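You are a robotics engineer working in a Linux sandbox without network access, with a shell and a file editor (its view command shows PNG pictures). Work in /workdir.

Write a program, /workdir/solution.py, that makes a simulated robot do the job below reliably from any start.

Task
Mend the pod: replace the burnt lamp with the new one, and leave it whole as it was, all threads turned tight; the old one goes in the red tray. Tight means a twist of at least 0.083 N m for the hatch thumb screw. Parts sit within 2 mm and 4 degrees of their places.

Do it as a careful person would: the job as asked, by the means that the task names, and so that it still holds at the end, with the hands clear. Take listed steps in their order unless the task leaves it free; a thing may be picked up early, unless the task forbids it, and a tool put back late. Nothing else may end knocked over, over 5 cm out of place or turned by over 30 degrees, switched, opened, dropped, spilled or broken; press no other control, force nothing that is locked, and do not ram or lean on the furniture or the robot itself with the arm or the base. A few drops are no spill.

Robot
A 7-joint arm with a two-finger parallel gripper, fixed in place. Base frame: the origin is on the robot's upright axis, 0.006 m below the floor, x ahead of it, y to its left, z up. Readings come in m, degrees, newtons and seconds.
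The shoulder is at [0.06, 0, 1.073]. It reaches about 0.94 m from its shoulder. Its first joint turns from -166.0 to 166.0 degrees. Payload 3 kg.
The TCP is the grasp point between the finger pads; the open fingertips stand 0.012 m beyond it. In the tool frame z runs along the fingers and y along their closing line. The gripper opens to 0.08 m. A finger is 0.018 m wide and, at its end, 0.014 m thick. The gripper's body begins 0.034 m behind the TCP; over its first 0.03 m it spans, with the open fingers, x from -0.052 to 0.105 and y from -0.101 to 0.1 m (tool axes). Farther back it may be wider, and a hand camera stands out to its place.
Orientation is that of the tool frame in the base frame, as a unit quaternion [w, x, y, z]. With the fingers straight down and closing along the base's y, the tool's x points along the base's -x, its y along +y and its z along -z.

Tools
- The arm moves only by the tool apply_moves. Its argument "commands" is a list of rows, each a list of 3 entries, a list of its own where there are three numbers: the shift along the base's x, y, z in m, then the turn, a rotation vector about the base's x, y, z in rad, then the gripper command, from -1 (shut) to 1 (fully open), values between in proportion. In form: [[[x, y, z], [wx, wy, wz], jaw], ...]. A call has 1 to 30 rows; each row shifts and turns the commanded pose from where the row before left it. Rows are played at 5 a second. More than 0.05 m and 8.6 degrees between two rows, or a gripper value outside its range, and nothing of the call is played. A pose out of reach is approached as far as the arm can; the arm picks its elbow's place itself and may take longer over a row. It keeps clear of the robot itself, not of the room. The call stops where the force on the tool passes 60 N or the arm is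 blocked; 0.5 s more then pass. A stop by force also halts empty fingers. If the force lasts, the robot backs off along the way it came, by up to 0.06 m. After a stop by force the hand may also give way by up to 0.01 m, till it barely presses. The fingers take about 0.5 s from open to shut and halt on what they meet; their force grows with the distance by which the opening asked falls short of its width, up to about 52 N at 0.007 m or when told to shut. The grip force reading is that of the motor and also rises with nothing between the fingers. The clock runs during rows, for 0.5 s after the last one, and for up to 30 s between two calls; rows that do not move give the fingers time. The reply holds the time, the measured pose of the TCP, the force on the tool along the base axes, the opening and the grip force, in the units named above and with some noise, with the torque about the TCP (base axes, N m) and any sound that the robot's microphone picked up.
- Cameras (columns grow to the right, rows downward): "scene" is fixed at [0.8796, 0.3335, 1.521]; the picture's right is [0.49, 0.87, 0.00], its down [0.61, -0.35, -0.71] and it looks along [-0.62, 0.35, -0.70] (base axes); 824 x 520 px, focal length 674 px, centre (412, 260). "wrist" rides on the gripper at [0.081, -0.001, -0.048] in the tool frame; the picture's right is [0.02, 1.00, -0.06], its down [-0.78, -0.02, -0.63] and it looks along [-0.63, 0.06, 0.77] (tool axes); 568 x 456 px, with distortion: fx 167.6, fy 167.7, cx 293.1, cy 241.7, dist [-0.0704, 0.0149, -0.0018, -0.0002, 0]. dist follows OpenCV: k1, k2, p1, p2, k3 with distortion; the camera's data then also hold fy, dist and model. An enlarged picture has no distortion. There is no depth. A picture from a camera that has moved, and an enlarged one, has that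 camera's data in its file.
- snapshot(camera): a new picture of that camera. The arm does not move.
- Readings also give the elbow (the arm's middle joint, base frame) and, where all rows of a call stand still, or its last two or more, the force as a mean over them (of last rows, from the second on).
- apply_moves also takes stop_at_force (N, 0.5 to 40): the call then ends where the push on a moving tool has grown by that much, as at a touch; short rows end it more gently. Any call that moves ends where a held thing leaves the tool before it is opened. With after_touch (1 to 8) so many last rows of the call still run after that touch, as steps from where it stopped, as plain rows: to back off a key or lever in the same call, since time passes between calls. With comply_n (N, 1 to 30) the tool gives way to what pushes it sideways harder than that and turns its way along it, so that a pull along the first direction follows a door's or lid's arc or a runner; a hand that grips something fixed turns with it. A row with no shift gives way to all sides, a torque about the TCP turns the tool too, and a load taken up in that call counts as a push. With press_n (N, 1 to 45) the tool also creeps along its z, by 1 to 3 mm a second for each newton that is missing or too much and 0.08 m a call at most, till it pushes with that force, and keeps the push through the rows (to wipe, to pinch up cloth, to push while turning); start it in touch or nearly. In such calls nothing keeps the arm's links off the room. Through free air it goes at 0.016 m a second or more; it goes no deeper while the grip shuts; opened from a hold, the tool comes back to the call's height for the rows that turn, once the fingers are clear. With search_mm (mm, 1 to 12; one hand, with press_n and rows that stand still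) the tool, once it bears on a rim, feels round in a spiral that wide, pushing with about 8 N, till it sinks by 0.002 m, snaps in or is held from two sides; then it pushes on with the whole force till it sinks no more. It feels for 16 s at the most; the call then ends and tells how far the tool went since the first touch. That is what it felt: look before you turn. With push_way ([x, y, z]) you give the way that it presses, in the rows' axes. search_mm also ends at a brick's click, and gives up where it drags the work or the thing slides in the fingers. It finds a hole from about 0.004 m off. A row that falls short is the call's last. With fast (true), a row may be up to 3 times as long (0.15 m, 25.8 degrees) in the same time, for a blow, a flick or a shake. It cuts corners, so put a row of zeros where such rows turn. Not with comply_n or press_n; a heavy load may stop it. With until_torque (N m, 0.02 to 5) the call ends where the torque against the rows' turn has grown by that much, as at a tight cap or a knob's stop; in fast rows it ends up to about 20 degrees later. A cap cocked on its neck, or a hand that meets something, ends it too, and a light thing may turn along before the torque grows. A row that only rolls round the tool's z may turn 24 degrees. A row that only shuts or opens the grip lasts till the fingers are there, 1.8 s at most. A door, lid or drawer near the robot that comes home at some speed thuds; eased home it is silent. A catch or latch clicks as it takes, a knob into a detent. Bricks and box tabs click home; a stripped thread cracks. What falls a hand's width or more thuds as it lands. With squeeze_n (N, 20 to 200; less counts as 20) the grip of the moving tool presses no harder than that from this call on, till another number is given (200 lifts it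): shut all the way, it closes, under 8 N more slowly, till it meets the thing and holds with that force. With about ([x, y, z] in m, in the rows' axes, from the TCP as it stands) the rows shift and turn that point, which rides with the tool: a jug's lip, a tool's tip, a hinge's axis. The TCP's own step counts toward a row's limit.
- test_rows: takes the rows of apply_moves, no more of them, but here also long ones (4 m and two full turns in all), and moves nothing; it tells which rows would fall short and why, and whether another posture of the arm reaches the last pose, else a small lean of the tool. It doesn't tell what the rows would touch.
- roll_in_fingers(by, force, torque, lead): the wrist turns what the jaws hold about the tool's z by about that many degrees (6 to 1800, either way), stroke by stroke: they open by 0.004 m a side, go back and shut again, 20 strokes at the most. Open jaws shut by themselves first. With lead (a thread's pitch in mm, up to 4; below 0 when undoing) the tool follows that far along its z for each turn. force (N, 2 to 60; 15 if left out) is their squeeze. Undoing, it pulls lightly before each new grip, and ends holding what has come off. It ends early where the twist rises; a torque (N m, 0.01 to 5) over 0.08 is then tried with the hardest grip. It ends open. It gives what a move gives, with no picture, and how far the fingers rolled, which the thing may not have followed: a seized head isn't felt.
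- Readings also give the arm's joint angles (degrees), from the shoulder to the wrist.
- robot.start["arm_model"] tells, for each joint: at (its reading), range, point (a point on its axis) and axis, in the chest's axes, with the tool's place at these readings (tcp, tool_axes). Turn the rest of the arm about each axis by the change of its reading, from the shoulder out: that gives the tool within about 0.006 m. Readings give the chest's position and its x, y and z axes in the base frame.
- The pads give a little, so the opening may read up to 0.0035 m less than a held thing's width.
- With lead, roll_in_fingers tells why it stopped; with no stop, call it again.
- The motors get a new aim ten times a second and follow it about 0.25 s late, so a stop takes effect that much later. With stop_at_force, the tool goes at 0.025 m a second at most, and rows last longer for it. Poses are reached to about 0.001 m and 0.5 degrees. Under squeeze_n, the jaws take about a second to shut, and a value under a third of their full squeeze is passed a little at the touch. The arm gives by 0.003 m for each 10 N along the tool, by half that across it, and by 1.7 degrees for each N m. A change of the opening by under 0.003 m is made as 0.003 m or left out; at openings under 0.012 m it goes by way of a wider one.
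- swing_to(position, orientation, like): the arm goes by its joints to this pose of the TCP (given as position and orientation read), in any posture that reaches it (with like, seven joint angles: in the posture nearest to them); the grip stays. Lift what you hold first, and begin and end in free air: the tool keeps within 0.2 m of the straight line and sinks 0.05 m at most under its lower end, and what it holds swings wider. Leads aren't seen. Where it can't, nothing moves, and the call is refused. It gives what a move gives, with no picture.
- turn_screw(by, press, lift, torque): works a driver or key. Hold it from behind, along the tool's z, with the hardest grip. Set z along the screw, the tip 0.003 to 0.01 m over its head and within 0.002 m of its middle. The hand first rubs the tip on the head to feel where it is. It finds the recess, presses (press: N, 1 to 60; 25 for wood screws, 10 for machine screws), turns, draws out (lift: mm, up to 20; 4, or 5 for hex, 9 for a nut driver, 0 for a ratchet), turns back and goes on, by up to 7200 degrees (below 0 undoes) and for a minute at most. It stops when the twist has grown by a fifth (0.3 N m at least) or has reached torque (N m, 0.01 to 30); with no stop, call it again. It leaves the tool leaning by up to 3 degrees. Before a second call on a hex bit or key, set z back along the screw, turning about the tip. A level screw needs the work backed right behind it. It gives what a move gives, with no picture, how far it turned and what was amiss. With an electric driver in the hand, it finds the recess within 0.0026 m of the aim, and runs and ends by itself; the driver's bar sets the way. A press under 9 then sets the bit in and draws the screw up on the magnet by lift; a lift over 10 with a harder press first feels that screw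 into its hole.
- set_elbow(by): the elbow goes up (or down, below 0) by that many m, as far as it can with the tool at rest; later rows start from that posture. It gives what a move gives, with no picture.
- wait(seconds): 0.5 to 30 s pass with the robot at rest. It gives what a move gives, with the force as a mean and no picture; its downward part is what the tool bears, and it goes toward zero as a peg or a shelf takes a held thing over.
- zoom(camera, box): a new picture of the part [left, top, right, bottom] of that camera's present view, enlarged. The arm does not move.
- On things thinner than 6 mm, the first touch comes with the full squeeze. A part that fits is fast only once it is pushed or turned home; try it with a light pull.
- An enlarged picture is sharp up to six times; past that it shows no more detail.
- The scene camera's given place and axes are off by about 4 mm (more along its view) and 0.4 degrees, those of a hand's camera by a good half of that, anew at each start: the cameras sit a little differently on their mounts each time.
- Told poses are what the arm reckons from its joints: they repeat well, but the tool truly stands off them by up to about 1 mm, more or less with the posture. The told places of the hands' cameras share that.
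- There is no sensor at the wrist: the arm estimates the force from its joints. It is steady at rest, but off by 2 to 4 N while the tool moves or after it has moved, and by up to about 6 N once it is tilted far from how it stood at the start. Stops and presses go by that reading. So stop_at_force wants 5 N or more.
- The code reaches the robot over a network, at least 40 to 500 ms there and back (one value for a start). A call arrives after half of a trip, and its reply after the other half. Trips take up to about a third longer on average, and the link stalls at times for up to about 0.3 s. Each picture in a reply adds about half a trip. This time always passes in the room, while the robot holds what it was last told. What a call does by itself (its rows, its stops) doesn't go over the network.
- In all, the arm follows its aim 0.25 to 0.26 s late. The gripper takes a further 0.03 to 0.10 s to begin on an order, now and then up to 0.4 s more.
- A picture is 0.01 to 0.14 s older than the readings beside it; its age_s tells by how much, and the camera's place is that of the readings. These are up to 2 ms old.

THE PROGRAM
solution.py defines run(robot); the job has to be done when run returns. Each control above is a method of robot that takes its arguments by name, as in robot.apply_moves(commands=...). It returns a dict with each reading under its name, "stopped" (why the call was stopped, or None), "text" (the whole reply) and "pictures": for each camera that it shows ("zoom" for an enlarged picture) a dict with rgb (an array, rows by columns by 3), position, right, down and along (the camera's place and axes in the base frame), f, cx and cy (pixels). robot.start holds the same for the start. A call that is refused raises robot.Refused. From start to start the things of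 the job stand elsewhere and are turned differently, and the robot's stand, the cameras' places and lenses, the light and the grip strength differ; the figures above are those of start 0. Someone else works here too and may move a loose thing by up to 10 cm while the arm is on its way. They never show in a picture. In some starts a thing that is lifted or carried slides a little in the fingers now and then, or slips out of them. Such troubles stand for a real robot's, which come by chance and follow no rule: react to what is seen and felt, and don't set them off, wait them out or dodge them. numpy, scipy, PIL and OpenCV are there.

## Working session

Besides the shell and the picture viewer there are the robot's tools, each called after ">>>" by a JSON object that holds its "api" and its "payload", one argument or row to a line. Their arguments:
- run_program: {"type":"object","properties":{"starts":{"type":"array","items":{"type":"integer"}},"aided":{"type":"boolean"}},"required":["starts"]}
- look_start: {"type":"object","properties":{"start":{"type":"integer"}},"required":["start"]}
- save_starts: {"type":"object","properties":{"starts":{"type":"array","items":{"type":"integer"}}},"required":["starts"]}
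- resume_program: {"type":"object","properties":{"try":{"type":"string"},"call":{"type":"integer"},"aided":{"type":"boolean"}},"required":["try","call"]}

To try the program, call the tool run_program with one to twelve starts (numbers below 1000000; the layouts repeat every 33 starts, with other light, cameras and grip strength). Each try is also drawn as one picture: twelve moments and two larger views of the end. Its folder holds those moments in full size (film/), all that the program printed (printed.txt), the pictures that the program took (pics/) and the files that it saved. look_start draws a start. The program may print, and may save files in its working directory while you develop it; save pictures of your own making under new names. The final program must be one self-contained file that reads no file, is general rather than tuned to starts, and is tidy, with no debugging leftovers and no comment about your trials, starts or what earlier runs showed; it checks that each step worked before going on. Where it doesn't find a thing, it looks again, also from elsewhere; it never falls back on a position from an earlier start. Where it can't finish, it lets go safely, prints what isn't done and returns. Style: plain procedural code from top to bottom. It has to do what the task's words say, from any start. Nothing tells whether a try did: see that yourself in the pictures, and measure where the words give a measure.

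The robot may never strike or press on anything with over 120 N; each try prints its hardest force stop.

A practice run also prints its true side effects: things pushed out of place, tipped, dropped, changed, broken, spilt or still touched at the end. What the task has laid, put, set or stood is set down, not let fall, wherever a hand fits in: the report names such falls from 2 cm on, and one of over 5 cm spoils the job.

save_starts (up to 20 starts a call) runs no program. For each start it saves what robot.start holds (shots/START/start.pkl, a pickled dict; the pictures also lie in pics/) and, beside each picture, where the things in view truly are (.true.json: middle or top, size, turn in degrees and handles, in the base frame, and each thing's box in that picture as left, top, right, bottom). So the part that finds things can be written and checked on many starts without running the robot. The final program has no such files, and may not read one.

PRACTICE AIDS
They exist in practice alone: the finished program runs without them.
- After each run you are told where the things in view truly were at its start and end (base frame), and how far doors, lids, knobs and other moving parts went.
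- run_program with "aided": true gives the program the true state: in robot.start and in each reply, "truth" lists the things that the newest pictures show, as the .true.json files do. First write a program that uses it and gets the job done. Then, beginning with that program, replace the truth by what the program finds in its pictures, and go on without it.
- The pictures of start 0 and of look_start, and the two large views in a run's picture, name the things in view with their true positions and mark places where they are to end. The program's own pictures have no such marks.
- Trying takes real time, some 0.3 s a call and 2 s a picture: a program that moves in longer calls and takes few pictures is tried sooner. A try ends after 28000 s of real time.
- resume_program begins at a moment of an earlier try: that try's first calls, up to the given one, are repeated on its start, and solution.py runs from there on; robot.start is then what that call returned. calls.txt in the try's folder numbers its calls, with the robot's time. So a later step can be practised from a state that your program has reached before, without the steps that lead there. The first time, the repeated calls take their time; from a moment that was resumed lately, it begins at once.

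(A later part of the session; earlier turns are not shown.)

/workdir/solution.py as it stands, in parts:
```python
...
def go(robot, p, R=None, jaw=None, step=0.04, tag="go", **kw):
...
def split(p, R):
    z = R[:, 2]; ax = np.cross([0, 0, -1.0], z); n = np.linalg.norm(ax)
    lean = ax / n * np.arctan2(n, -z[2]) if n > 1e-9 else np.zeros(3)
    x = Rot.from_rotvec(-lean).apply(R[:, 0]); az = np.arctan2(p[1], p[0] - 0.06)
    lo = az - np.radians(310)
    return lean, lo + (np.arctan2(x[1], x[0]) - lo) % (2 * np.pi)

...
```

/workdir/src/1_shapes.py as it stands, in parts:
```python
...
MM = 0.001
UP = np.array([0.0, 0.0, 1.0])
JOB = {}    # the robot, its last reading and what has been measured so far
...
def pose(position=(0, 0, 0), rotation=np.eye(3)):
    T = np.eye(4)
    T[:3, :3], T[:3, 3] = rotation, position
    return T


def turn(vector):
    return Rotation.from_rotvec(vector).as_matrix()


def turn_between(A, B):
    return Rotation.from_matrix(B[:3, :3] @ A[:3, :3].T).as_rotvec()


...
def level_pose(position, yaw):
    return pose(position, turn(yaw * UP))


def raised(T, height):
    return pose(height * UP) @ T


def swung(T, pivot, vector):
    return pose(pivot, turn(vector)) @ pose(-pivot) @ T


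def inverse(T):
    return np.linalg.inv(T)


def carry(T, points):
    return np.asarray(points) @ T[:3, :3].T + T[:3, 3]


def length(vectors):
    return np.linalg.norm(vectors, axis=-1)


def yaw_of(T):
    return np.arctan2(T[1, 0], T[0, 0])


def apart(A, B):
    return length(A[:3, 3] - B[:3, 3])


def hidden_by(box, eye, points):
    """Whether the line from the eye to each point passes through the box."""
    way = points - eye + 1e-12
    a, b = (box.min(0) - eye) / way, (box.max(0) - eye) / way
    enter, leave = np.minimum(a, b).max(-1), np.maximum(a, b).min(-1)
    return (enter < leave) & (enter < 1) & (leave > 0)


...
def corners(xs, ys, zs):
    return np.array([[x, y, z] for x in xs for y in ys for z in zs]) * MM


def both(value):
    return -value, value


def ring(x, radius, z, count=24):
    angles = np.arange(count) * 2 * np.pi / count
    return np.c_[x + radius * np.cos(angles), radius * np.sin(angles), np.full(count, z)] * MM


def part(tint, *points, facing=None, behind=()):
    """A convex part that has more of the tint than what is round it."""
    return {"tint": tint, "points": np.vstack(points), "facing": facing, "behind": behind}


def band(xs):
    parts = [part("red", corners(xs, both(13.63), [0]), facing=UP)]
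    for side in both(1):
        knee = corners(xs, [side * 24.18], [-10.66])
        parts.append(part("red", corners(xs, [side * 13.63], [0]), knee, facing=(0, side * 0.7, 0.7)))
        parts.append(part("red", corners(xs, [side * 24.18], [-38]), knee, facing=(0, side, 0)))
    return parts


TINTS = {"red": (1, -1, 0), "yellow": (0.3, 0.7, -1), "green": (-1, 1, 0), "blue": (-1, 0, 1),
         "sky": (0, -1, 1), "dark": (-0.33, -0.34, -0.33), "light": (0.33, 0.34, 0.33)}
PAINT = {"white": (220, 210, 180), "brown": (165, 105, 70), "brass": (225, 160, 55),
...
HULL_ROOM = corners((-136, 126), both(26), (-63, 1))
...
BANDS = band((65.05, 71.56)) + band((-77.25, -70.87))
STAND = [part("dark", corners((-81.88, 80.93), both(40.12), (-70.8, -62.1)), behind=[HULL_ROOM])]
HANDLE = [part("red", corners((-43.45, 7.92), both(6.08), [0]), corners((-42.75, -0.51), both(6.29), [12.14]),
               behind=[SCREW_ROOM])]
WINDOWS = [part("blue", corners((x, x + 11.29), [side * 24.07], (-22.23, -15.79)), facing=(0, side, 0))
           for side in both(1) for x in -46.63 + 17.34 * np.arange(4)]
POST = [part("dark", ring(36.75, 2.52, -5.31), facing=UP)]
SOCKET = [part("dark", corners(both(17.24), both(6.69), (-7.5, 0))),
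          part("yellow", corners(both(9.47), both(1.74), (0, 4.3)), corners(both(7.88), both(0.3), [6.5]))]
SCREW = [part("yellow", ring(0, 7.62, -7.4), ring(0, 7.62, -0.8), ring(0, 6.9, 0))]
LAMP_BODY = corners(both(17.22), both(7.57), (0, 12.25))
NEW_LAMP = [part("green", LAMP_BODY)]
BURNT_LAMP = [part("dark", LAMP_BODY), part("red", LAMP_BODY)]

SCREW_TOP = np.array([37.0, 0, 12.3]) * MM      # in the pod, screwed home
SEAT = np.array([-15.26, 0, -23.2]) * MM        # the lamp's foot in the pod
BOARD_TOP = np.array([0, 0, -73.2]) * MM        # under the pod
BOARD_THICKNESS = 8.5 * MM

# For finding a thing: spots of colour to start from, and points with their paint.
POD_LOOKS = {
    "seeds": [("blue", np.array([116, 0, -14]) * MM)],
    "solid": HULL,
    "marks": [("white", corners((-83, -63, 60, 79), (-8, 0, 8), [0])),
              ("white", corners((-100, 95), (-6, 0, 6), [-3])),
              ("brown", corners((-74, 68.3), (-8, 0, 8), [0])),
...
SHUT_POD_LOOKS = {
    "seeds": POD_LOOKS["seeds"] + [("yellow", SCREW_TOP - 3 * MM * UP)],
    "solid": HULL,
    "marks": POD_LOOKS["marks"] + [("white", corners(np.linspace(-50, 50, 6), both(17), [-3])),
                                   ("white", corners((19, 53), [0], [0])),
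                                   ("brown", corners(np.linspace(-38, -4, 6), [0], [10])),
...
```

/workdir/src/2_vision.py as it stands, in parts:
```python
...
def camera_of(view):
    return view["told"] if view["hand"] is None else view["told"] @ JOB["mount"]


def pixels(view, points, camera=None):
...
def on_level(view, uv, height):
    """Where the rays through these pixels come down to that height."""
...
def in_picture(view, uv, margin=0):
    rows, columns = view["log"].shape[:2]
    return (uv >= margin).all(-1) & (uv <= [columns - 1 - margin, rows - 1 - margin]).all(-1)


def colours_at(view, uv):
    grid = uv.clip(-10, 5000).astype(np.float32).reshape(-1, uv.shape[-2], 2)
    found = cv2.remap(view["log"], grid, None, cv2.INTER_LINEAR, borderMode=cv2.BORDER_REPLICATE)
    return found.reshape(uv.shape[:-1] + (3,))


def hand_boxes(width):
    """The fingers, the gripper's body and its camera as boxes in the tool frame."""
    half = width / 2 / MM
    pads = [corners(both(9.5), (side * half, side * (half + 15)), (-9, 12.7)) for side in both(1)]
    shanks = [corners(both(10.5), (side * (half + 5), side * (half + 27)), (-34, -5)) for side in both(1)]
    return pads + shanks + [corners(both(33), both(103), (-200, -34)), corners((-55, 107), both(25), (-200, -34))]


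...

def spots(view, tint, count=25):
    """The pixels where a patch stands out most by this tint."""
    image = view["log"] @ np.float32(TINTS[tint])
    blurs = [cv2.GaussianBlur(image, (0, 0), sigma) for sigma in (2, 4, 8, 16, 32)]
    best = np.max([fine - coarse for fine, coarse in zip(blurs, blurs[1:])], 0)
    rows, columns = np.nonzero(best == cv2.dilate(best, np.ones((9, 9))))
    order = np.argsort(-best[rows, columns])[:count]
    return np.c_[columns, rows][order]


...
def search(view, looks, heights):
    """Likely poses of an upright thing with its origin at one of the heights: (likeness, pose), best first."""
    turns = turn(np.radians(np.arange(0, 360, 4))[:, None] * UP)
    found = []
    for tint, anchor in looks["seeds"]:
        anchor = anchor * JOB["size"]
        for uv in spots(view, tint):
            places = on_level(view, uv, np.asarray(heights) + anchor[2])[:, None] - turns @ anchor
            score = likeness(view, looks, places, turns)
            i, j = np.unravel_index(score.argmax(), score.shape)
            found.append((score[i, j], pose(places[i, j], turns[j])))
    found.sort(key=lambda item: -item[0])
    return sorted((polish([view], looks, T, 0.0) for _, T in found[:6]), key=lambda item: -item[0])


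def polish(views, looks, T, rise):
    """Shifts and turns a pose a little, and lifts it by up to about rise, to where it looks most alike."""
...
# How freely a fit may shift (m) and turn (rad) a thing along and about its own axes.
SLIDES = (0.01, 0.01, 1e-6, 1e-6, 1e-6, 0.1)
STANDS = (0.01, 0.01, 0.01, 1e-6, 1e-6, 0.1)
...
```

View /workdir/pics/c.png

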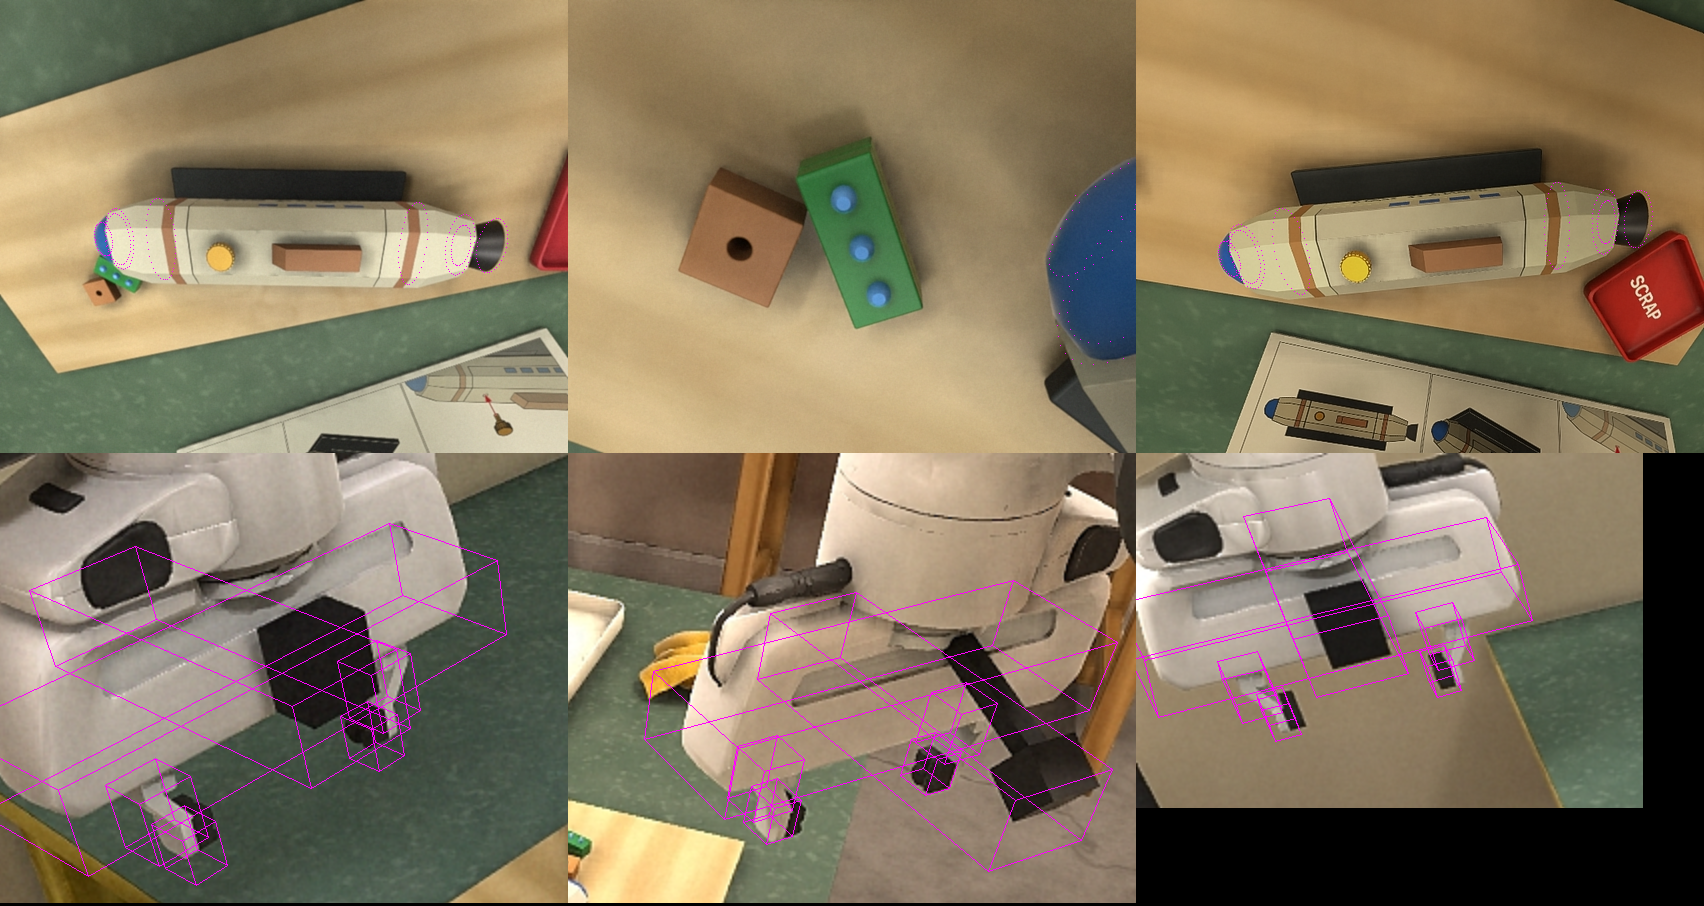

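```bash
cd /workdir; python - <<'E'
s=open('src/2_vision.py').read()
s=s.replace('''    return pads + shanks + [corners(both(33), both(103), (-200, -34)), corners((-55, 107), both(25), (-200, -34))]''',
'''    return pads + shanks + [corners(both(30), both(102), (-150, -36)), corners((-52, 0), both(21), (-150, -38)),
                            corners((0, 106), both(24), (-100, -33))]''')
s=s.replace("np.arange(0, 360, 4)","np.arange(0, 360, 6)").replace("def spots(view, tint, count=25)","def spots(view, tint, count=30)")
open('src/2_vision.py','w').write(s)
s=open('src/1_shapes.py').read()
s=s.replace('''"sky": (0, -1, 1), "dark": (-0.33, -0.34, -0.33), "light": (0.33, 0.34, 0.33)}''','''"sky": (0, -1, 1), "pale": (-0.7, 0, 1), "dark": (-0.33, -0.34, -0.33)}''')
s=s.replace('''BURNT_LAMP = [part("dark", LAMP_BODY), part("red", LAMP_BODY)]
''','''BULBS = [part("sky", ring(x, 2.7, 12.25, 12), ring(x, 2.3, 13.6, 12), ring(x, 1.2, 14.7, 12))
         for x in (-10.61, 0, 10.61)]
BURNT_LAMP = [part("dark", LAMP_BODY), part("red", LAMP_BODY)]
BLOCK = [part("red", corners(both(11), both(11), (0, 14))), part("dark", ring(0, 2.8, 14), facing=UP)]
SHELL = [part("pale", corners(both(56.5), both(13.5), [0]), corners(both(56.5), both(24), (-24.7, -10.6)),
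              behind=[corners((side * 50, side * 60), both(22), (-30, -12)) for side in both(1)])]
''')
s=s.replace('''
# For finding a thing''','''HATCH = HANDLE + WINDOWS + SHELL

# For finding a thing''')
s=s.replace('''def band(xs):''','''def placed(parts, offset):
    return [dict(piece, points=piece["points"] + offset) for piece in parts]


def band(xs):''')
s+='''

def lamp_looks(ground, burnt):
    body, bulb = ("burnt", "burnt") if burnt else ("green", "bulb")
    return {"seeds": [("dark" if burnt else "green", 8 * MM * UP)],
            "solid": corners(both(17), both(7), (1, 11)),
            "marks": [(body, corners(np.linspace(-14, 14, 7), both(5), [12])),
                      (bulb, corners((-10.6, 0, 10.6), [0], [14])),
                      (ground, corners(np.linspace(-14, 14, 5), both(14), [0])),
                      (ground, corners(both(23), both(5), [0]))]}


def hatch_looks(ground):
    return {"seeds": [("red", np.array([-19, 0, 8]) * MM), ("yellow", SCREW_TOP - 3 * MM * UP)],
            "solid": corners(both(56), both(22), (-24, -7)),
            "marks": SHUT_POD_LOOKS["marks"][-4:] + [(ground, corners(np.linspace(-50, 50, 5), both(31), [-24.7])),
                                                     (ground, corners(both(68), both(12), [-24.7]))]}


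BLOCK_LOOKS = {"seeds": [("red", 10 * MM * UP), ("dark", 14 * MM * UP)],
               "solid": corners(both(11), both(11), (1, 13)),
               "marks": [("brown", corners(both(8), (-8, 0, 8), [14])), ("brown", corners([0], both(8), [14])),
                         ("burnt", corners([0], [0], [14])),
                         ("wood", corners(both(15), both(7), [0])), ("wood", corners(both(7), both(15), [0]))]}
'''
open('src/1_shapes.py','w').write(s)
E
cat > src/3_motion.py <<'E'


# ------------------------------------------------------------------ moving

def call(control, **arguments):
    JOB["reading"] = getattr(JOB["robot"], control)(**arguments)
    JOB["heard"] += "".join(line for line in JOB["reading"]["text"].splitlines() if "heard" in line)
    return JOB["reading"]


def hand():
    w, x, y, z = JOB["reading"]["orientation"]
    return pose(JOB["reading"]["position"], Rotation.from_quat([x, y, z, w]).as_matrix())


def upward_force():
    return call("wait", seconds=0.5)["ft_force"][2]


def fingers_down(position, yaw):
    """The tool upright, with its x (the camera's side) at this yaw."""
    return pose(position, turn(yaw * UP) @ np.diag([1.0, -1.0, -1.0]))


def outward(position):
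    way = (position - JOB["shoulder"]) * [1, 1, 0]
    return way / length(way)


def bearing(position):
    return np.arctan2(*outward(position)[1::-1])


def spare_reach(T):
    """How much farther the arm could stretch at this pose of the tool."""
    wrist = T[:3, 3] - 0.207 * T[:3, 2] - JOB["shoulder"]
    along = wrist @ T[:3, 2]
    return 0.716 - np.hypot(along, length(wrist - along * T[:3, 2]) - 0.088)


def leaned(T, most=30):
    """The pose with the fingers pointing outward just enough for the arm to reach it."""
    for _ in range(4 * most):
        if spare_reach(T) < 0:
            T = swung(T, T[:3, 3], np.radians(0.25) * np.cross(outward(T[:3, 3]), UP))
    return T


def pulled_in(T):
    for _ in range(200):
        if spare_reach(T) < 0:
            T = pose(-2 * MM * outward(T[:3, 3])) @ T
    return T


def lean_and_yaw(T):
    """The tool's lean as a rotation vector, and its yaw in the range that the last joint can follow."""
    axis = np.cross(-UP, T[:3, 2])
    lean = axis * np.arctan2(length(axis), -T[2, 2]) / max(length(axis), 1e-9)
    lowest = bearing(T[:3, 3]) - np.radians(315)
    return lean, lowest + (yaw_of(turn(-lean) @ T[:3, :3]) - lowest) % (2 * np.pi)


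def wrist_allows(T):
    return -285 < np.degrees(lean_and_yaw(T)[1] - bearing(T[:3, 3])) < 15


def follow(poses, rest=0, **options):
    """Plays one row a pose, and rest still rows; False where a force or the arm's reach ended it early."""
    poses = list(poses) + [poses[-1]] * rest
    for first in range(0, len(poses), 30):
        batch = poses[first:first + 30]
        rows = [[(B[:3, 3] - A[:3, 3]).tolist(), turn_between(A, B).tolist(), JOB["jaw"]]
                for A, B in zip([JOB["aim"]] + batch, batch)]
        reading = call("apply_moves", commands=rows, **options)
        cut_short = bool(reading["stopped"]) or "out of reach" in reading["text"]
        JOB["aim"] = hand() if cut_short or "press_n" in options else batch[-1]
        if cut_short:
            return False
    return True


def path(start, goal, step):
    (lean0, yaw0), (lean1, yaw1) = lean_and_yaw(start), lean_and_yaw(goal)
    count = int(max(apart(start, goal) / step, (abs(yaw1 - yaw0) + length(lean1 - lean0)) / 0.13)) + 1
    return [pose(start[:3, 3] + t * (goal[:3, 3] - start[:3, 3]), turn(lean0 + t * (lean1 - lean0)))
            @ fingers_down((0, 0, 0), yaw0 + t * (yaw1 - yaw0)) for t in np.arange(1, count + 1) / count]


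def move(goal, step=0.02, rest=1):
    return follow(path(JOB["aim"], goal, step), rest)


def feel(goal, step=1.5 * MM, force=6):
    """Moves slowly to the goal; True where it touched something on the way."""
    return not follow(path(JOB["aim"], goal, step), stop_at_force=force)


def settle(goal, within=0.3 * MM):
    """Moves to a pose in free air and works off the small error that the joints' friction leaves."""
    for _ in range(5):
        if not move(goal, rest=2) or (apart(hand(), goal) < within and length(turn_between(hand(), goal)) < 0.006):
            break
        JOB["aim"] = pose(goal[:3, 3] + 0.45 * (hand()[:3, 3] - goal[:3, 3]),
                          turn(0.45 * turn_between(goal, hand())) @ goal[:3, :3])


def travel(goal, headroom=0.05):
    """Goes up over the pod's top, across, and down to the goal."""
    height = JOB["pod"][2, 3] + headroom
    start, poses = JOB["aim"], []
    for corner in [raised(T, max(0.0, height - T[2, 3])) for T in (start, goal)] + [goal]:
        poses += [pulled_in(T) for T in path(start, corner, 0.025)]
        start = corner
    return follow(poses + [goal], rest=1)


def open_to(width):
    JOB["jaw"] = float(min(1.0, width / 0.04 - 1))
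    follow([JOB["aim"]], rest=1)


def shut():
    JOB["jaw"] = -1.0
    follow([JOB["aim"]], rest=1, squeeze_n=20)
    follow([JOB["aim"]], rest=1, squeeze_n=200)


def holds(width):
    return -4 * MM < JOB["reading"]["width"] - width * JOB["size"] < 2.5 * MM


def snapshot(camera):
    return view_of(JOB["robot"].snapshot(camera=camera)["pictures"][camera], camera == "wrist")


def close_up(point, radius):
    """An enlarged picture from the hand camera of what lies round a point."""
    lens = dict(JOB["lens"], told=hand() @ inverse(JOB["lens"]["hand"]) @ JOB["lens"]["told"])
    half = np.clip(lens["focal"][0] * radius / length(point - camera_of(lens)[:3, 3]), 40, 180)
    u, v = pixels(lens, point).clip(half, np.array(lens["log"].shape[1::-1]) - half)
    box = [int(u - half), int(v - half), int(u + half), int(v + half)]
    return view_of(JOB["robot"].zoom(camera="wrist", box=box)["pictures"]["zoom"], True)
E
cat > src/4_find.py <<'E'


# ---------------------------------------------------------- finding things

def on(T, point):
    """The pose T shifted to a point of its shape."""
    return T @ pose(np.asarray(point) * JOB["size"])


def over_pod(x, y, z, yaw=0):
    """The tool upright at a place given in mm from the pod's origin, turned by yaw degrees from its nose."""
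    return fingers_down(carry(JOB["pod"], np.array([x, y, z]) * MM), yaw_of(JOB["pod"]) + np.radians(yaw))


def board_height():
    return on(JOB["pod"], BOARD_TOP)[2, 3]


def grounds():
    return [("wood", board_height()), ("table", board_height() - BOARD_THICKNESS)]


def overview(point, height=0.19):
    """A wide picture from high over a point, with the camera on the robot's side."""
    above = np.r_[point[:2], JOB["pod"][2, 3] + height] + 0.02 * outward(point)
    travel(pulled_in(fingers_down(above, bearing(point) - np.radians(160))), headroom=0.1)
    return snapshot("wrist")


def two_views(point, radius):
    views = []
    for yaw in bearing(point) - np.radians([130, 20]):
        above = np.r_[point[:2], JOB["pod"][2, 3] + 0.05]
        travel(pulled_in(fingers_down(above, yaw) @ pose((-0.03, 0, 0))))
        views.append(close_up(point, radius))
    return views


def lookouts(point):
    return [point] + [carry(JOB["pod"], (x, y, 0)) for x, y in ((0.2, -0.08), (0, -0.1), (-0.2, -0.04), (0, 0.1))]


def spot_pod():
    """The shut pod's pose to a few mm, from the scene camera and then from above."""
    for attempt in range(5):
        if attempt:
            aside = swung(JOB["aim"], JOB["shoulder"], 0.35 * attempt * (-1) ** attempt * UP)
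            move(pose((0.4 - length((aside[:3, 3] - JOB["shoulder"])[:2])) * outward(aside[:3, 3])) @ aside)
        for camera in ("scene", "wrist"):
            first = snapshot(camera)
            T = search(first, SHUT_POD_LOOKS, camera_of(first)[2, 3] - np.geomspace(0.15, 1.4, 45))[0][1]
            score, JOB["pod"] = polish([first], SHUT_POD_LOOKS, T, 0.015)
            if score < 0.8:
                continue
            second = overview(JOB["pod"][:3, 3])
            T = search(second, SHUT_POD_LOOKS, JOB["pod"][2, 3] + np.linspace(-0.06, 0.06, 13))[0][1]
            score, JOB["pod"] = polish([second], SHUT_POD_LOOKS, T, 0.004)
            if score > 0.8:
                return True
    return False


def survey():
    """Measures the shut pod from all sides, which also gives its size and the hand camera's true seat."""
    parts = BANDS + STAND + HANDLE + WINDOWS + placed(SCREW, SCREW_TOP)
    for _ in range(3):
        JOB.update(mount=np.eye(4), size=1.0)
        if not spot_pod():
            return False
        views = [close_up(JOB["pod"][:3, 3] - 0.03 * UP, 0.13)]
        for x, y, z, yaw, pitch in ((20, 0, 55, -180, 0), (0, 0, 45, -90, 0), (0, -30, 50, -90, -25),
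                                    (0, 0, 45, 45, 0), (-50, 0, 80, 0, 0), (0, 0, 45, 0, 0)):
            T = pulled_in(over_pod(x, y, z, yaw) @ pose(rotation=turn((0, np.radians(pitch), 0))))
            if wrist_allows(T):
                move(T, rest=2)
                views.append(close_up(carry(JOB["pod"], (0.012, 0, 0)), 0.065))
            if len(views) == 2:
                JOB["pod"] = fit(views, JOB["pod"], parts, STANDS, 12 * MM)[0]
        for reach in (8 * MM, 3 * MM):
            JOB["pod"] = fit(views, JOB["pod"], parts, STANDS, reach, calibrate=True)[0]
        if min(fit([view], JOB["pod"], parts, FIXED, MM)[1] for view in views) > 0.5:
            JOB["around"] = overview(JOB["pod"][:3, 3])
            JOB["leaflet"] = leaflet_points(JOB["around"])
            return True
        move(raised(JOB["aim"], 0.15))
    return False


def see_pod(parts, x=0):
    """Goes over the pod and measures where it stands now; searches for it where it has been moved."""
    for attempt in range(4):
        travel(pulled_in(over_pod(x, 0, 60 if JOB["jaw"] == -1 else 45)))
        if follow_pod(parts):
            return True
        view = overview(lookouts(JOB["pod"][:3, 3])[attempt])
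        score, T = search(view, POD_LOOKS, [JOB["pod"][2, 3]])[0]
        if score > 0.7:
            JOB["pod"] = T
    return False


def follow_pod(parts):
    """Measures the pod from where the hand is, if it has shifted by no more than a few mm."""
    JOB["view"] = close_up(carry(JOB["pod"], (0.012, 0, 0)), 0.075)
    T, share = max((fit([JOB["view"]], JOB["pod"], BANDS + STAND + parts, SLIDES, reach) for reach in (2 * MM, 7 * MM)),
                   key=lambda result: result[1])
    if share > 0.55:
        JOB["pod"] = T
    return share > 0.55


def see_screw(view):
    """How far the thumb screw's top is above where it sits when screwed home, or None."""
    fits = [fit([view], raised(on(JOB["pod"], SCREW_TOP), height), SCREW, UPRIGHT_SHIFT, 2 * MM)
            for height in np.arange(0, 13, 3) * MM]
    T, share = max(fits, key=lambda result: result[1])
    return T[2, 3] - on(JOB["pod"], SCREW_TOP)[2, 3] if share > 0.5 else None


def chroma(view, points):
    colours = colours_at(view, pixels(view, points))
    return np.stack([colours[..., 0] - colours[..., 1], colours[..., 1] - colours[..., 2]], -1)


def off_wood(view, points):
    """How the colour at these points differs from that of the board round the pod."""
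    wood = chroma(view, carry(JOB["pod"], corners(np.linspace(-120, 120, 25), (-70, -60, -50, 50), [-73])))
    return chroma(view, points) - np.median(wood, 0)


def behind_pod(view, points):
    to_pod = inverse(JOB["pod"])
    eye, points = carry(to_pod, camera_of(view)[:3, 3]), carry(to_pod, points)
    return hidden_by(HULL_ROOM * 1.1, eye, points) | hidden_by(corners(both(90), both(45), (-80, -60)), eye, points)


def leaflet_points(view):
    """Points on the leaflet: a steep wall from where its paper begins behind the pod."""
    away = JOB["pod"][:3, 1] * np.sign(JOB["pod"][:3, 1] @ outward(JOB["pod"][:3, 3]))
    points = [np.zeros((0, 3))]
    for x in np.arange(-0.3, 0.35, 0.008):
        line = on(JOB["pod"], BOARD_TOP + (x, 0, -BOARD_THICKNESS))[:3, 3] + np.arange(0.02, 0.3, 0.002)[:, None] * away
        tint = off_wood(view, line)
        paper = (tint[:, 0] > -0.33) & (tint[:, 0] < 0) & (tint[:, 1] < -0.17) & ~behind_pod(view, line)
        starts = np.nonzero(np.convolve(paper, np.ones(7), "valid") == 7)[0]
        if len(starts):
            points.append(line[starts[0]] + np.arange(0, 0.2, 0.01)[:, None] * (UP + 0.35 * away))
    return np.vstack(points)


def find_tray(view):
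    """The red tray's pose and the half lengths of its rim, or None."""
    tint = view["log"] @ np.float32(TINTS["red"])
    shapes = cv2.findContours((tint > 0.85).astype(np.uint8), cv2.RETR_EXTERNAL, cv2.CHAIN_APPROX_NONE)[0]
    for shape in sorted(shapes, key=cv2.contourArea, reverse=True)[:5]:
        rim = on_level(view, shape[:, 0], board_height() + 12 * MM)
        middle, sides, angle = cv2.minAreaRect((rim[:, :2] / MM).astype(np.float32))
        T = level_pose(np.r_[np.array(middle) * MM, board_height()], np.radians(angle))
        if 55 < min(sides) and max(sides) < 125 and apart(T, JOB["pod"]) < 0.6 and in_picture(view, shape, 1).all():
            return T, np.array(sides) * MM / 2
    return None


def find_lamp(near, burnt):
    """The pose of a lamp that lies on the board or the table, or None."""
    parts = BURNT_LAMP[:1] if burnt else NEW_LAMP + BULBS
    for lookout in lookouts(near):
        view = overview(lookout, 0.13)
        found = [item for name, height in grounds() for item in search(view, lamp_looks(name, burnt), [height])
                 if spare_reach(leaned(fingers_down(item[1][:3, 3], 0))) >= 0]
        score, T = max(found, key=lambda item: item[0], default=(0, None))
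        if score < 0.5:
            continue
        views = two_views(T[:3, 3], 0.055)
        T = fit(views, T, parts[:1], STANDS, 8 * MM)[0]
        T, share = fit(views, T, parts, STANDS, 2 * MM)
        if share > 0.6 and abs(T[2, 3] - board_height()) < 0.02:
            score, block = search(views[-1], BLOCK_LOOKS, [board_height()])[0]
            block, share = fit(views, block, BLOCK, SLIDES)
            if score > 0.5 and share > 0.4:
                JOB["block"] = block
            return T
    return None


def find_hatch():
    """The pose of the hatch where it stands beside the pod, or None."""
    T = JOB["hatch"]
    for lookout in lookouts(T[:3, 3]):
        travel(pulled_in(fingers_down(np.r_[T[:2, 3], JOB["pod"][2, 3] + 0.03], yaw_of(T))))
        T, share = fit([close_up(T[:3, 3], 0.07)], T, HATCH + placed(SCREW, SCREW_TOP), SLIDES, 6 * MM)
        if share > 0.55:
            return T
        view = overview(lookout)
        T = max((search(view, hatch_looks(name), [height + HATCH_DEPTH * JOB["size"]])[0] for name, height in grounds()),
                key=lambda item: item[0])[1]
    return None


# ------------------------------------------------------- room for the hand

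def filled(T, half_length, half_width, low, high):
    axes = [np.linspace(a, b, int((b - a) / (5 * MM)) + 2) / MM
            for a, b in (both(half_length), both(half_width), (low, high))]
    return carry(T, corners(*axes))


def obstacles():
    """Points on the open pod and on the other things that the hand must keep off."""
    xs = np.r_[np.linspace(-135, -57, 18), np.linspace(-55, 55, 20), np.linspace(57, 126, 20)][:, None]
    radii = 1.06 * np.interp(xs, (-135, -115, -114, -83, 81, 109, 110, 120, 126), (16, 12, 18, 24.2, 24.2, 18, 15, 10, 0))
    angles = np.radians(np.arange(-20, 201, 12))
    heights = np.minimum(radii * np.sin(angles) - 25, np.where(np.abs(xs) < 56, -17, 0))
    hull = np.stack(np.broadcast_arrays(xs, radii * np.cos(angles), heights), -1).reshape(-1, 3) * MM
    stand = corners(np.linspace(-82, 82, 30), both(40), (-70, -62))
    post = corners((31, 43), both(6), [-5])
    points = [carry(JOB["pod"], np.vstack([hull, stand, post]) * JOB["size"]), JOB["leaflet"]]
    if "block" in JOB:
        points.append(filled(JOB["block"], 11 * MM * JOB["size"], 11 * MM * JOB["size"], 4 * MM, 14.5 * MM))
    if "hatch" in JOB:
        points.append(filled(JOB["hatch"], 58 * MM, 25 * MM, -20 * MM, 0))
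        points.append(filled(JOB["hatch"], 46 * MM, 8 * MM, 12 * MM, 13 * MM))
    return np.vstack(points)


def gap_to(boxes, T, points):
    local = carry(inverse(T), points)
    return min(np.maximum(box.min(0) - local, local - box.max(0)).max(1).min() for box in boxes)


def free_spot(half_length, half_width, tool_height, wishes):
    """A pose on bare board near one of the wishes (x, y, yaw in the pod's frame) with room for the hand."""
    view, points = overview(JOB["pod"][:3, 3]), obstacles()
    footprint = corners(np.linspace(-half_length - 5, half_length + 5, 17),
                        np.linspace(-half_width - 5, half_width + 5, 9), [0])
    body = corners(both(half_length), both(half_width), (0, 40))
    options = []
    for x, y, yaw in wishes:
        for shift in corners(np.arange(-60, 61, 10), np.arange(-60, 61, 4), [0]):
            T = on(JOB["pod"], BOARD_TOP) @ level_pose(np.array([x, y, 0]) * MM + shift, np.radians(yaw))
            stains = (length(off_wood(view, carry(T, footprint)) * [1, 0.6]) - 0.17).clip(0, 0.3)
            options.append((stains.mean() * 20 + length(shift) + 0.3 * length(T[:2, 3] - JOB["shoulder"][:2]), T))
    for _, T in sorted(options, key=lambda item: item[0]):
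        tool = fingers_down(T[:3, 3] + tool_height * UP, yaw_of(T))
        if (spare_reach(tool) > 0 and wrist_allows(tool) and gap_to([body], T, points) > 6 * MM
                and gap_to(hand_boxes(0.045), tool, points) > 6 * MM):
            return T
    return None


def lamp_grip(lamp):
    """The least awkward pose of the tool, and its opening, for taking a lamp that lies about; or None."""
    points, options = obstacles(), []
    dice = np.random.default_rng(0)
    for quarter in range(4):
        half_width, half_length = np.roll([7.57 * MM, 17.22 * MM], quarter) * JOB["size"]
        opening = 2 * half_width + 8 * MM
        tries = dice.uniform(-1, 1, (900, 5)) * (dice.uniform(size=(900, 5)) < 0.6)
        for shift, sink, pitch, roll, yaw in tries * [min(half_length - 2 * MM, 10 * MM), 3 * MM, 0.6, 0.2, 0.25]:
            T = (fingers_down(lamp[:3, 3], yaw_of(lamp) + quarter * np.pi / 2) @ pose((shift, 0, abs(sink) - 6.5 * MM))
                 @ pose(rotation=turn((roll, pitch, yaw))) @ pose((0, 0, -FINGERTIP)))
            cost = quarter % 2 + 30 * abs(shift) + 50 * abs(sink) + 2 * abs(pitch) + 5 * abs(roll) + 3 * abs(yaw)
            options.append((cost, T, opening))
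    options = [option for option in sorted(options, key=lambda item: item[0])
               if spare_reach(option[1]) > 0 and wrist_allows(option[1])
               and carry(option[1], np.vstack(hand_boxes(option[2])))[:, 2].min() > lamp[2, 3] + 1.5 * MM]
    for room in (3 * MM, 1 * MM, -2 * MM):
        for _, T, opening in options:
            if gap_to(hand_boxes(opening), T, points) > room:
                return T, opening
    return None
E
python - <<'E'
s=open('/workdir/src/2_vision.py').read()
s=s.replace('''SLIDES = (''','''FIXED = (1e-7,) * 6
UPRIGHT_SHIFT = (1e-7, 1e-7, 0.01, 1e-6, 1e-6, 1e-6)
IN_FINGERS = (0.01, 0.001, 0.01, 0.001, 0.02, 0.005)
SLIDES = (''')
open('/workdir/src/2_vision.py','w').write(s)
s=open('/workdir/src/1_shapes.py').read()
s=s.replace('''BOARD_THICKNESS = 8.5 * MM
''','''BOARD_THICKNESS = 8.5 * MM
HATCH_DEPTH = 24.7 * MM
HANDLE_WIDTH, LAMP_WIDTH, LAMP_LENGTH = 12.4 * MM, 15.1 * MM, 34.4 * MM
FINGERTIP = 12.7 * MM                           # beyond the TCP
''')
open('/workdir/src/1_shapes.py','w').write(s)
E
cat > src/5_steps.py <<'E'


# --------------------------------------------------------------- the steps

def in_hand(T, parts, radius):
    """Measures a held thing that is expected at T; gives its pose in the tool frame, or None."""
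    JOB["view"] = close_up(T[:3, 3], radius)
    T, share = fit([JOB["view"]], T, parts, IN_FINGERS)
    return inverse(hand()) @ T if share > 0.5 else None


def reach_screw(height):
    """Puts the open fingers round the screw's head."""
    T = leaned(fingers_down(on(JOB["pod"], SCREW_TOP)[:3, 3] + (height + 3 * MM) * UP, yaw_of(JOB["pod"])))
    open_to(0.028)
    settle(raised(T, 0.016))
    return not feel(T, 2 * MM)


def roll(**arguments):
    reading = call("roll_in_fingers", **arguments)
    JOB["aim"] = hand()
    JOB["jaw"] = -1.0 if reading["width"] < 0.018 else reading["width"] / 0.04 - 1
    return reading["stopped"] or ""


def undo_screw():
    for _ in range(8):
        if not see_pod(HANDLE):
            return False
        height = see_screw(JOB["view"])
        if height is None or not reach_screw(height):
            continue
        if "come off" in roll(by=-1800, force=30, lead=-0.8):
            height = see_screw(close_up(hand()[:3, 3] - 8 * MM * UP, 0.02))
            feel(raised(JOB["aim"], -5 * MM if height is None else 5.3 * MM - height), 0.7 * MM, 5)
            open_to(0.028)
            return True
    return False


def grip_hatch(hatch):
    """Takes the hatch by its handle; gives its pose in the tool frame, or None."""
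    T = leaned(on(hatch, (-8 * MM, 0, 14.4 * MM)) @ fingers_down((0, 0, 0), 0))
    open_to(0.026)
    settle(raised(T, 0.016))
    if feel(T, 2 * MM) and apart(hand(), T) > 3 * MM:
        return None
    shut()
    held = in_hand(hatch, HATCH, 0.075) if holds(HANDLE_WIDTH) else None
    if held is None:
        open_to(0.026)
    return held


def set_down(goal):
    """Lowers what is held till it rests at about the goal, and lets go."""
    move(raised(goal, 8 * MM), 0.01)
    touched = feel(raised(goal, -12 * MM), 1 * MM, 5)
    move(raised(JOB["aim"], 0.5 * MM))
    open_to(JOB["reading"]["width"] + 0.012)
    move(raised(JOB["aim"], 0.025), 0.01)
    return touched


def take_hatch_off():
    for _ in range(3):
        spot = free_spot(59, 25, 39 * MM, [(5, -76, 0), (5, 76, 0)])
        if spot is None or not see_pod(HANDLE):
            return False
        held = grip_hatch(JOB["pod"])
        if held is None:
            continue
        move(raised(JOB["aim"], 0.012), 1.5 * MM)
        move(raised(JOB["aim"], 0.02), 4 * MM)
        JOB["hatch"] = on(spot, HATCH_DEPTH * UP)
        goal = JOB["hatch"] @ inverse(held)
        travel(raised(goal, 0.03), 0.06)
        set_down(goal)
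        return True
    return False


def pry_lamp_out():
    """Levers the burnt lamp off its blade, since a straight pull would lift the pod; gives its pose in the tool frame."""
    if not see_pod(POST, -30):
        return None
    lamp, share = fit([close_up(on(JOB["pod"], SEAT)[:3, 3], 0.04)], on(JOB["pod"], SEAT), BURNT_LAMP, SLIDES)
    if share < 0.4:
        return None
    T = leaned(fingers_down(lamp[:3, 3] + 19 * MM * UP, yaw_of(JOB["pod"])))
    open_to(0.026)
    settle(raised(T, 0.014))
    if feel(T) and apart(hand(), T) > 2 * MM:
        return None
    shut()
    if not holds(LAMP_WIDTH):
        open_to(0.026)
        return None
    held = inverse(hand()) @ lamp
    JOB["heard"] = ""
    heel, start = on(lamp, (-16 * MM, 0, 0))[:3, 3], JOB["aim"]
    for degrees in range(2, 25, 2):
        follow([swung(start, heel, -np.radians(degrees - k) * JOB["pod"][:3, 1]) for k in (1, 0)])
        if "pop" in JOB["heard"]:
            break
    move(raised(JOB["aim"], 0.008), 2 * MM)
    move(raised(start, 0.03), 5 * MM)
    return held


def scrap_burnt_lamp():
    held = pry_lamp_out()
    if held is None:
        return False
    tray = find_tray(JOB["around"]) or find_tray(snapshot("scene"))
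    points = obstacles()
    options = [leaned(fingers_down(tray[0][:3, 3] + 23 * MM * UP, yaw)) for yaw in np.radians(np.arange(0, 360, 10))]
    goal = max((T for T in options if wrist_allows(T)), key=lambda T: min(0.02, gap_to(hand_boxes(0.03), T, points))
               - 0.002 * length(turn_between(T, JOB["aim"])))
    travel(raised(goal, 0.07))
    tray = find_tray(snapshot("wrist"))
    goal[:2, 3] = tray[0][:2, 3]
    return set_down(goal)


def pick_new_lamp():
    """Takes the new lamp square across its width; gives its pose in the tool frame, or None."""
    near = carry(JOB["pod"], (0.2, -0.05, 0))
    for _ in range(6):
        lamp = find_lamp(near, False)
        if lamp is None:
            return None
        plan = lamp_grip(lamp)
        if plan is None:
            return None
        T, opening = plan
        square = opening < 0.03 and abs(T[2, 0]) < 0.06
        spot = None if square else free_spot(25, 25, 19 * MM, [(-130, -110, -90), (130, -110, -90), (-180, -100, 0), (180, -100, 0)])
        open_to(opening)
        travel(T @ pose((0, 0, -0.035)))
        now, share = fit([close_up(lamp[:3, 3], 0.04)], lamp, NEW_LAMP + BULBS, SLIDES)
        near = lamp[:3, 3]
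        if share < 0.6:
            continue
        T = now @ inverse(lamp) @ T
        settle(T @ pose((0, 0, -0.012)))
        if feel(T) and apart(hand(), T) > 2 * MM:
            continue
        shut()
        if hand()[:3, 0] @ now[:3, 0] < 0:
            now = now @ level_pose((0, 0, 0), np.pi)
        held = inverse(hand()) @ now
        move(T @ pose((0, 0, -0.035)), 8 * MM)
        if square:
            return in_hand(hand() @ pose(held[:3, 3] * [1, 0, 1]) @ fingers_down((0, 0, 0), 0), NEW_LAMP + BULBS, 0.03)
        goal = spot @ inverse(held)
        goal = swung(goal, spot[:3, 3], (yaw_of(spot) - yaw_of(goal)) * UP)
        travel(raised(goal, 0.03))
        set_down(goal)
        near = spot[:3, 3]
    return None


def press(force, rows=6):
    follow([JOB["aim"]] * rows, press_n=force)


def fit_new_lamp():
    held = pick_new_lamp()
    if held is None or not see_pod(POST + placed(SOCKET, SEAT), -35):
        return False
    seat = on(JOB["pod"], SEAT)
    move(leaned(raised(seat, 0.016) @ inverse(held)), 0.01)
    held = in_hand(hand() @ held, NEW_LAMP + BULBS, 0.03)
    goal = leaned(seat @ inverse(held))
    settle(raised(goal, 0.009))
    JOB["heard"] = ""
    feel(goal, 1 * MM)
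    for force in (10, 20, 30, 38, 45):
        press(force)
        if "snap" in JOB["heard"]:
            break
    press(1)
    open_to(0.026)
    move(raised(JOB["aim"], 0.03), 0.01)
    return "snap" in JOB["heard"]


def put_hatch_back():
    hatch = find_hatch()
    held = grip_hatch(hatch)
    move(raised(JOB["aim"], 0.02), 5 * MM)
    held = in_hand(hand() @ held, HATCH + placed(SCREW, SCREW_TOP), 0.075)
    travel(leaned(raised(JOB["pod"], 0.035) @ inverse(held)), 0.06)
    follow_pod([])
    held = in_hand(hand() @ held, HATCH + placed(SCREW, SCREW_TOP), 0.075)

    def tool(x, z, pitch):
        return leaned(JOB["pod"] @ pose((x * MM, 0, z * MM * JOB["size"]), turn((0, np.radians(pitch), 0))) @ inverse(held))

    settle(tool(-2, 26, 3.5))
    for waypoint in ((-2, 16.5, 3.5), (0.4, 16.5, 3.5), (0.4, 11, 0), (0, 9, 0), (0, -3, 0)):
        if feel(tool(*waypoint), 0.8 * MM):
            break
    open_to(0.026)
    move(raised(JOB["aim"], 0.03), 0.01)
    return True


def tighten_screw():
    for _ in range(8):
        if not see_pod(HANDLE):
            return False
        height = see_screw(JOB["view"])
        if height is None or not reach_screw(height):
            continue
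        if "torque" in roll(by=1800, force=20, lead=0.8, torque=0.12):
            see_pod(HANDLE)
            see_screw(JOB["view"])
            return True
    return False


def run(robot):
    JOB.clear()
    JOB.update(robot=robot, reading=robot.start, heard="", jaw=1.0, size=1.0, mount=np.eye(4))
    JOB["shoulder"] = np.add(robot.start["chest position"], robot.start["arm_model"]["point"][1])
    JOB["aim"] = hand()
    JOB["lens"] = snapshot("wrist")
    steps = [("find the pod", survey),
             ("undo the thumb screw", undo_screw),
             ("take the hatch off", take_hatch_off),
             ("put the burnt lamp in the red tray", scrap_burnt_lamp),
             ("fit the new lamp", fit_new_lamp),
             ("put the hatch back", put_hatch_back),
             ("tighten the thumb screw", tighten_screw)]
    for number, (_, step) in enumerate(steps):
        if not step():
            print("Not done:", "; ".join(name for name, _ in steps[number:]))
            break
    move(pulled_in(raised(JOB["aim"], 0.1)))
E
cat > dev/debug.py <<'E'


# ======================= development wrapper =======================
import pickle as _pk, time as _tm, traceback as _tb
from PIL import Image as _Im
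_D = {"n": 0, "k": 0, "truth": {}, "log": open("log.txt", "w"), "depth": 0}
def _log(*a):
    print("  " * _D["depth"], *a, file=_D["log"], flush=True)
def _fmt(x):
    if isinstance(x, np.ndarray) and x.shape == (4, 4):
        e = Rotation.from_matrix(x[:3, :3] @ (np.diag([1., -1, -1]) if x[2, 2] < 0 else np.eye(3))).as_euler("ZYX", degrees=True)
        return "[%.1f %.1f %.1f|%.1f %.1f %.1f]" % (*(x[:3, 3] * 1000), *e)
    if isinstance(x, (tuple, list)) and len(x) < 7: return "(" + " ".join(_fmt(y) for y in x) + ")"
    if isinstance(x, (float, np.floating)): return "%.4f" % x
    if isinstance(x, np.ndarray): return str(np.round(x, 4).tolist()) if x.size < 5 else "arr%s" % (x.shape,)
    if isinstance(x, (dict, list)): return "."
    return str(x)
class _Proxy:
    def __init__(s, r): s.r = r; s.start = r.start; s.Refused = r.Refused
    def __getattr__(s, name):
        def f(**k):
            r = getattr(s.r, name)(**k); _D["n"] += 1
            if "position" in r:
                w, x, y, z = r["orientation"]; T = pose(r["position"], Rotation.from_quat([x, y, z, w]).as_matrix())
                ex = [l[:70] for l in r["text"].split("\n") if l.split(":")[0] not in ("time","position","orientation","ft_force","torque","width","grip_force","joint angles","elbow","chest position","chest axes","mean force","stops so far","joints allow a turn about the tool's z of")]
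                _log("#%d %s%s t%.0f" % (_D["n"], name[:4], {a: (len(b) if a == "commands" else b) for a, b in k.items()}.values().__repr__()[12:-1], r["time"]), "pod" + _fmt(inverse(JOB["pod"]) @ T) if "pod" in JOB else _fmt(T), "F", r["ft_force"], "T", r["torque"], "w%.1f" % (r["width"] * 1000), ex or "")
            t = r.get("truth")
            for th in (t["things"] if isinstance(t, dict) else t or []):
                if "centre" not in th: continue
                v = (th["centre"], th["yaw"], th.get("tilt"), th.get("foot_top_z"))
                if _D["truth"].get(th["name"]) != v:
                    _D["truth"][th["name"]] = v; _log("      TRUE", th["name"], *v)
            return r
        return f
def _wrap(name, quiet=False):
    g = globals()[name]
    def f(*a, **k):
        if name in _STEPS:
            _pk.dump({k: v for k, v in JOB.items() if k not in ("robot", "view")}, open("job_%d_%s.pkl" % (_D["n"], name), "wb")) if _SAVE else None
        if not quiet: _log(">", name, "#%d" % _D["n"]); _D["depth"] += 1
        r = g(*a, **k)
        if not quiet: _D["depth"] -= 1
        _log("<", name, _fmt(r[:2] if name == "search" else r))
        return r
    globals()[name] = f
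_fit = fit
def fit(views, T, parts, freedom, *a, **k):
    T2, share = _fit(views, T, parts, freedom, *a, **k)
    _D["k"] += 1
    _log("fit%d" % _D["k"], _tb.extract_stack()[-2].name, "%.2f" % share, _fmt(T2), "d", _fmt(inverse(T) @ T2), ("size %.4f mount %s" % (JOB["size"], _fmt(JOB["mount"]))) if k.get("calibrate") else "")
    _D.setdefault("fits", []).append(dict(k=_D["k"], views=[{a: b for a, b in v.items() if a != "log"} for v in views], T0=T, T=T2, parts=parts, freedom=freedom, share=share, size=JOB["size"], mount=JOB["mount"], args=a, who=_tb.extract_stack()[-2].name))
    return T2, share
_view_of = view_of
def view_of(p, h):
    v = _view_of(p, h); v["call"] = _D["n"]
    _D.setdefault("views", {})[_D["n"]] = dict({a: b for a, b in v.items() if a != "log"}, job={k: JOB.get(k) for k in ("pod", "size", "mount", "shoulder")})
    return v
_STEPS = "survey undo_screw take_hatch_off scrap_burnt_lamp fit_new_lamp put_hatch_back tighten_screw".split()
_TAIL = open(__file__).read() if False else ""
for _n in _STEPS + _LOUD: _wrap(_n)
for _n in _QUIET: _wrap(_n, True)
_run = run
def run(robot):
    t = _tm.process_time()
    try:
        if _RESUME:
            JOB.update(_pk.loads(_RESUME)); JOB["robot"] = _Proxy(robot); _after()
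        else:
            _run(_Proxy(robot))
    except Exception:
        _log(_tb.format_exc()); print(_tb.format_exc()[-400:])
    _pk.dump((_D.get("fits"), _D.get("views")), open("fits.pkl", "wb"))
    print("calls", _D["n"], "sim %.0f" % JOB["reading"]["time"], "cpu %.0f" % (_tm.process_time() - t))
E
cat > dev/build.py <<'E'
import sys,glob,re,pickle
import numpy as np
src=''.join(open(f).read() for f in sorted(glob.glob('/workdir/src/[0-9]*.py')))
if len(sys.argv)>1 and sys.argv[1]=='clean':
    open('/workdir/solution.py','w').write(src); sys.exit()
names=re.findall(r'^def (\w+)',''.join(open(f).read() for f in sorted(glob.glob('/workdir/src/[4-9]*.py'))),re.M)
steps="survey undo_screw take_hatch_off scrap_burnt_lamp fit_new_lamp put_hatch_back tighten_screw".split()
skip=set(open('/workdir/dev/skip.txt').read().split())
quiet=[n for n in "see_screw find_tray lamp_grip leaflet_points".split() if n in names]+['search']
loud=[n for n in names if n not in skip and n not in steps and n not in quiet]
res=b''; extra=''
if len(sys.argv)>2:
    J=pickle.load(open(sys.argv[1],'rb'))
    for k,v in J.items():
        if isinstance(v,dict) and 'log' in v: v['log']=np.zeros(v['log'].shape[:2]+(0,),np.float32) if k=='lens' else v['log']
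    res=pickle.dumps(J); extra='\n'+open(sys.argv[2]).read()
open('/workdir/solution.py','w').write(src+'\n_LOUD=%r\n_QUIET=%r\n_SAVE=True\n_RESUME=%r\n'%(loud,quiet,res)+open('/workdir/dev/debug.py').read()+extra)
E
echo "on over_pod board_height grounds lookouts chroma off_wood behind_pod filled obstacles gap_to run press roll overview two_views" > dev/skip.txt
sed -i '/_TAIL/d' dev/debug.py; python dev/build.py; python -c "import ast;ast.parse(open('/workdir/solution.py').read())"; df -h /workdir | tail -1
```

```text
/dev/vda        252G  1.8G   80G   3% /
```

>>> {"api": "run_program", "payload": {
  "starts": [0],
  "aided": true
}}

```text
start 0: the program ran to its end; ended at 331 s after 104 calls; force stops 0; side effects: none; picture: runs/017_start0/film.png
truly, at the start (base frame, m): pod hatch middle [0.322, 0.677, 0.82], turned -4.0 degrees; new lamp middle [0.517, 0.602, 0.76], turned 35.0 degrees; hatch thumb screw middle [0.359, 0.674, 0.827], turned 3.0 degrees; red tray top [0.088, 0.696, 0.758], turned -167.0 degrees
truly, at the end (base frame, m): pod hatch middle [0.317, 0.59, 0.773], turned -6.0 degrees; new lamp middle [0.517, 0.602, 0.76], turned 35.0 degrees; hatch thumb screw middle [0.354, 0.586, 0.779], turned 121.0 degrees; burnt lamp middle [0.087, 0.694, 0.764], turned -40.0 degrees; red tray top [0.086, 0.695, 0.758], turned -167.0 degrees; engine pod middle [0.318, 0.673, 0.79], turned -7.0 degrees; engine pod board middle [0.307, 0.662, 0.757], turned -3.0 degrees; engine pod leaflet middle [0.415, 0.958, 0.878], turned 13.0 degrees; yellow duster middle [0.884, 0.586, 0.764], its own corners [[0.824, 0.668, 0.746], [0.936, 0.678, 0.746], [0.842, 0.572, 0.785], [0.771, 0.536, 0.747]], 23% lying open
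73, in overview
    return snapshot("wrist")
  File "solution.py", line 537, in snapshot
    return view_of(JOB["robot"].snapshot(camera=camera)["pictures"][camera], camera == "wrist")
                   ~~~~~~~~~~~~~~~~~~~~~^^^^^^^^^^^^^^^
  File "solution.py", line 1094, in f
    v = (th["centre"], th["yaw"], th.get("tilt"), th.get("foot_top_z"))
                       ~~^^^^^^^
KeyError: 'yaw'

calls 104 sim 331 cpu 9
```

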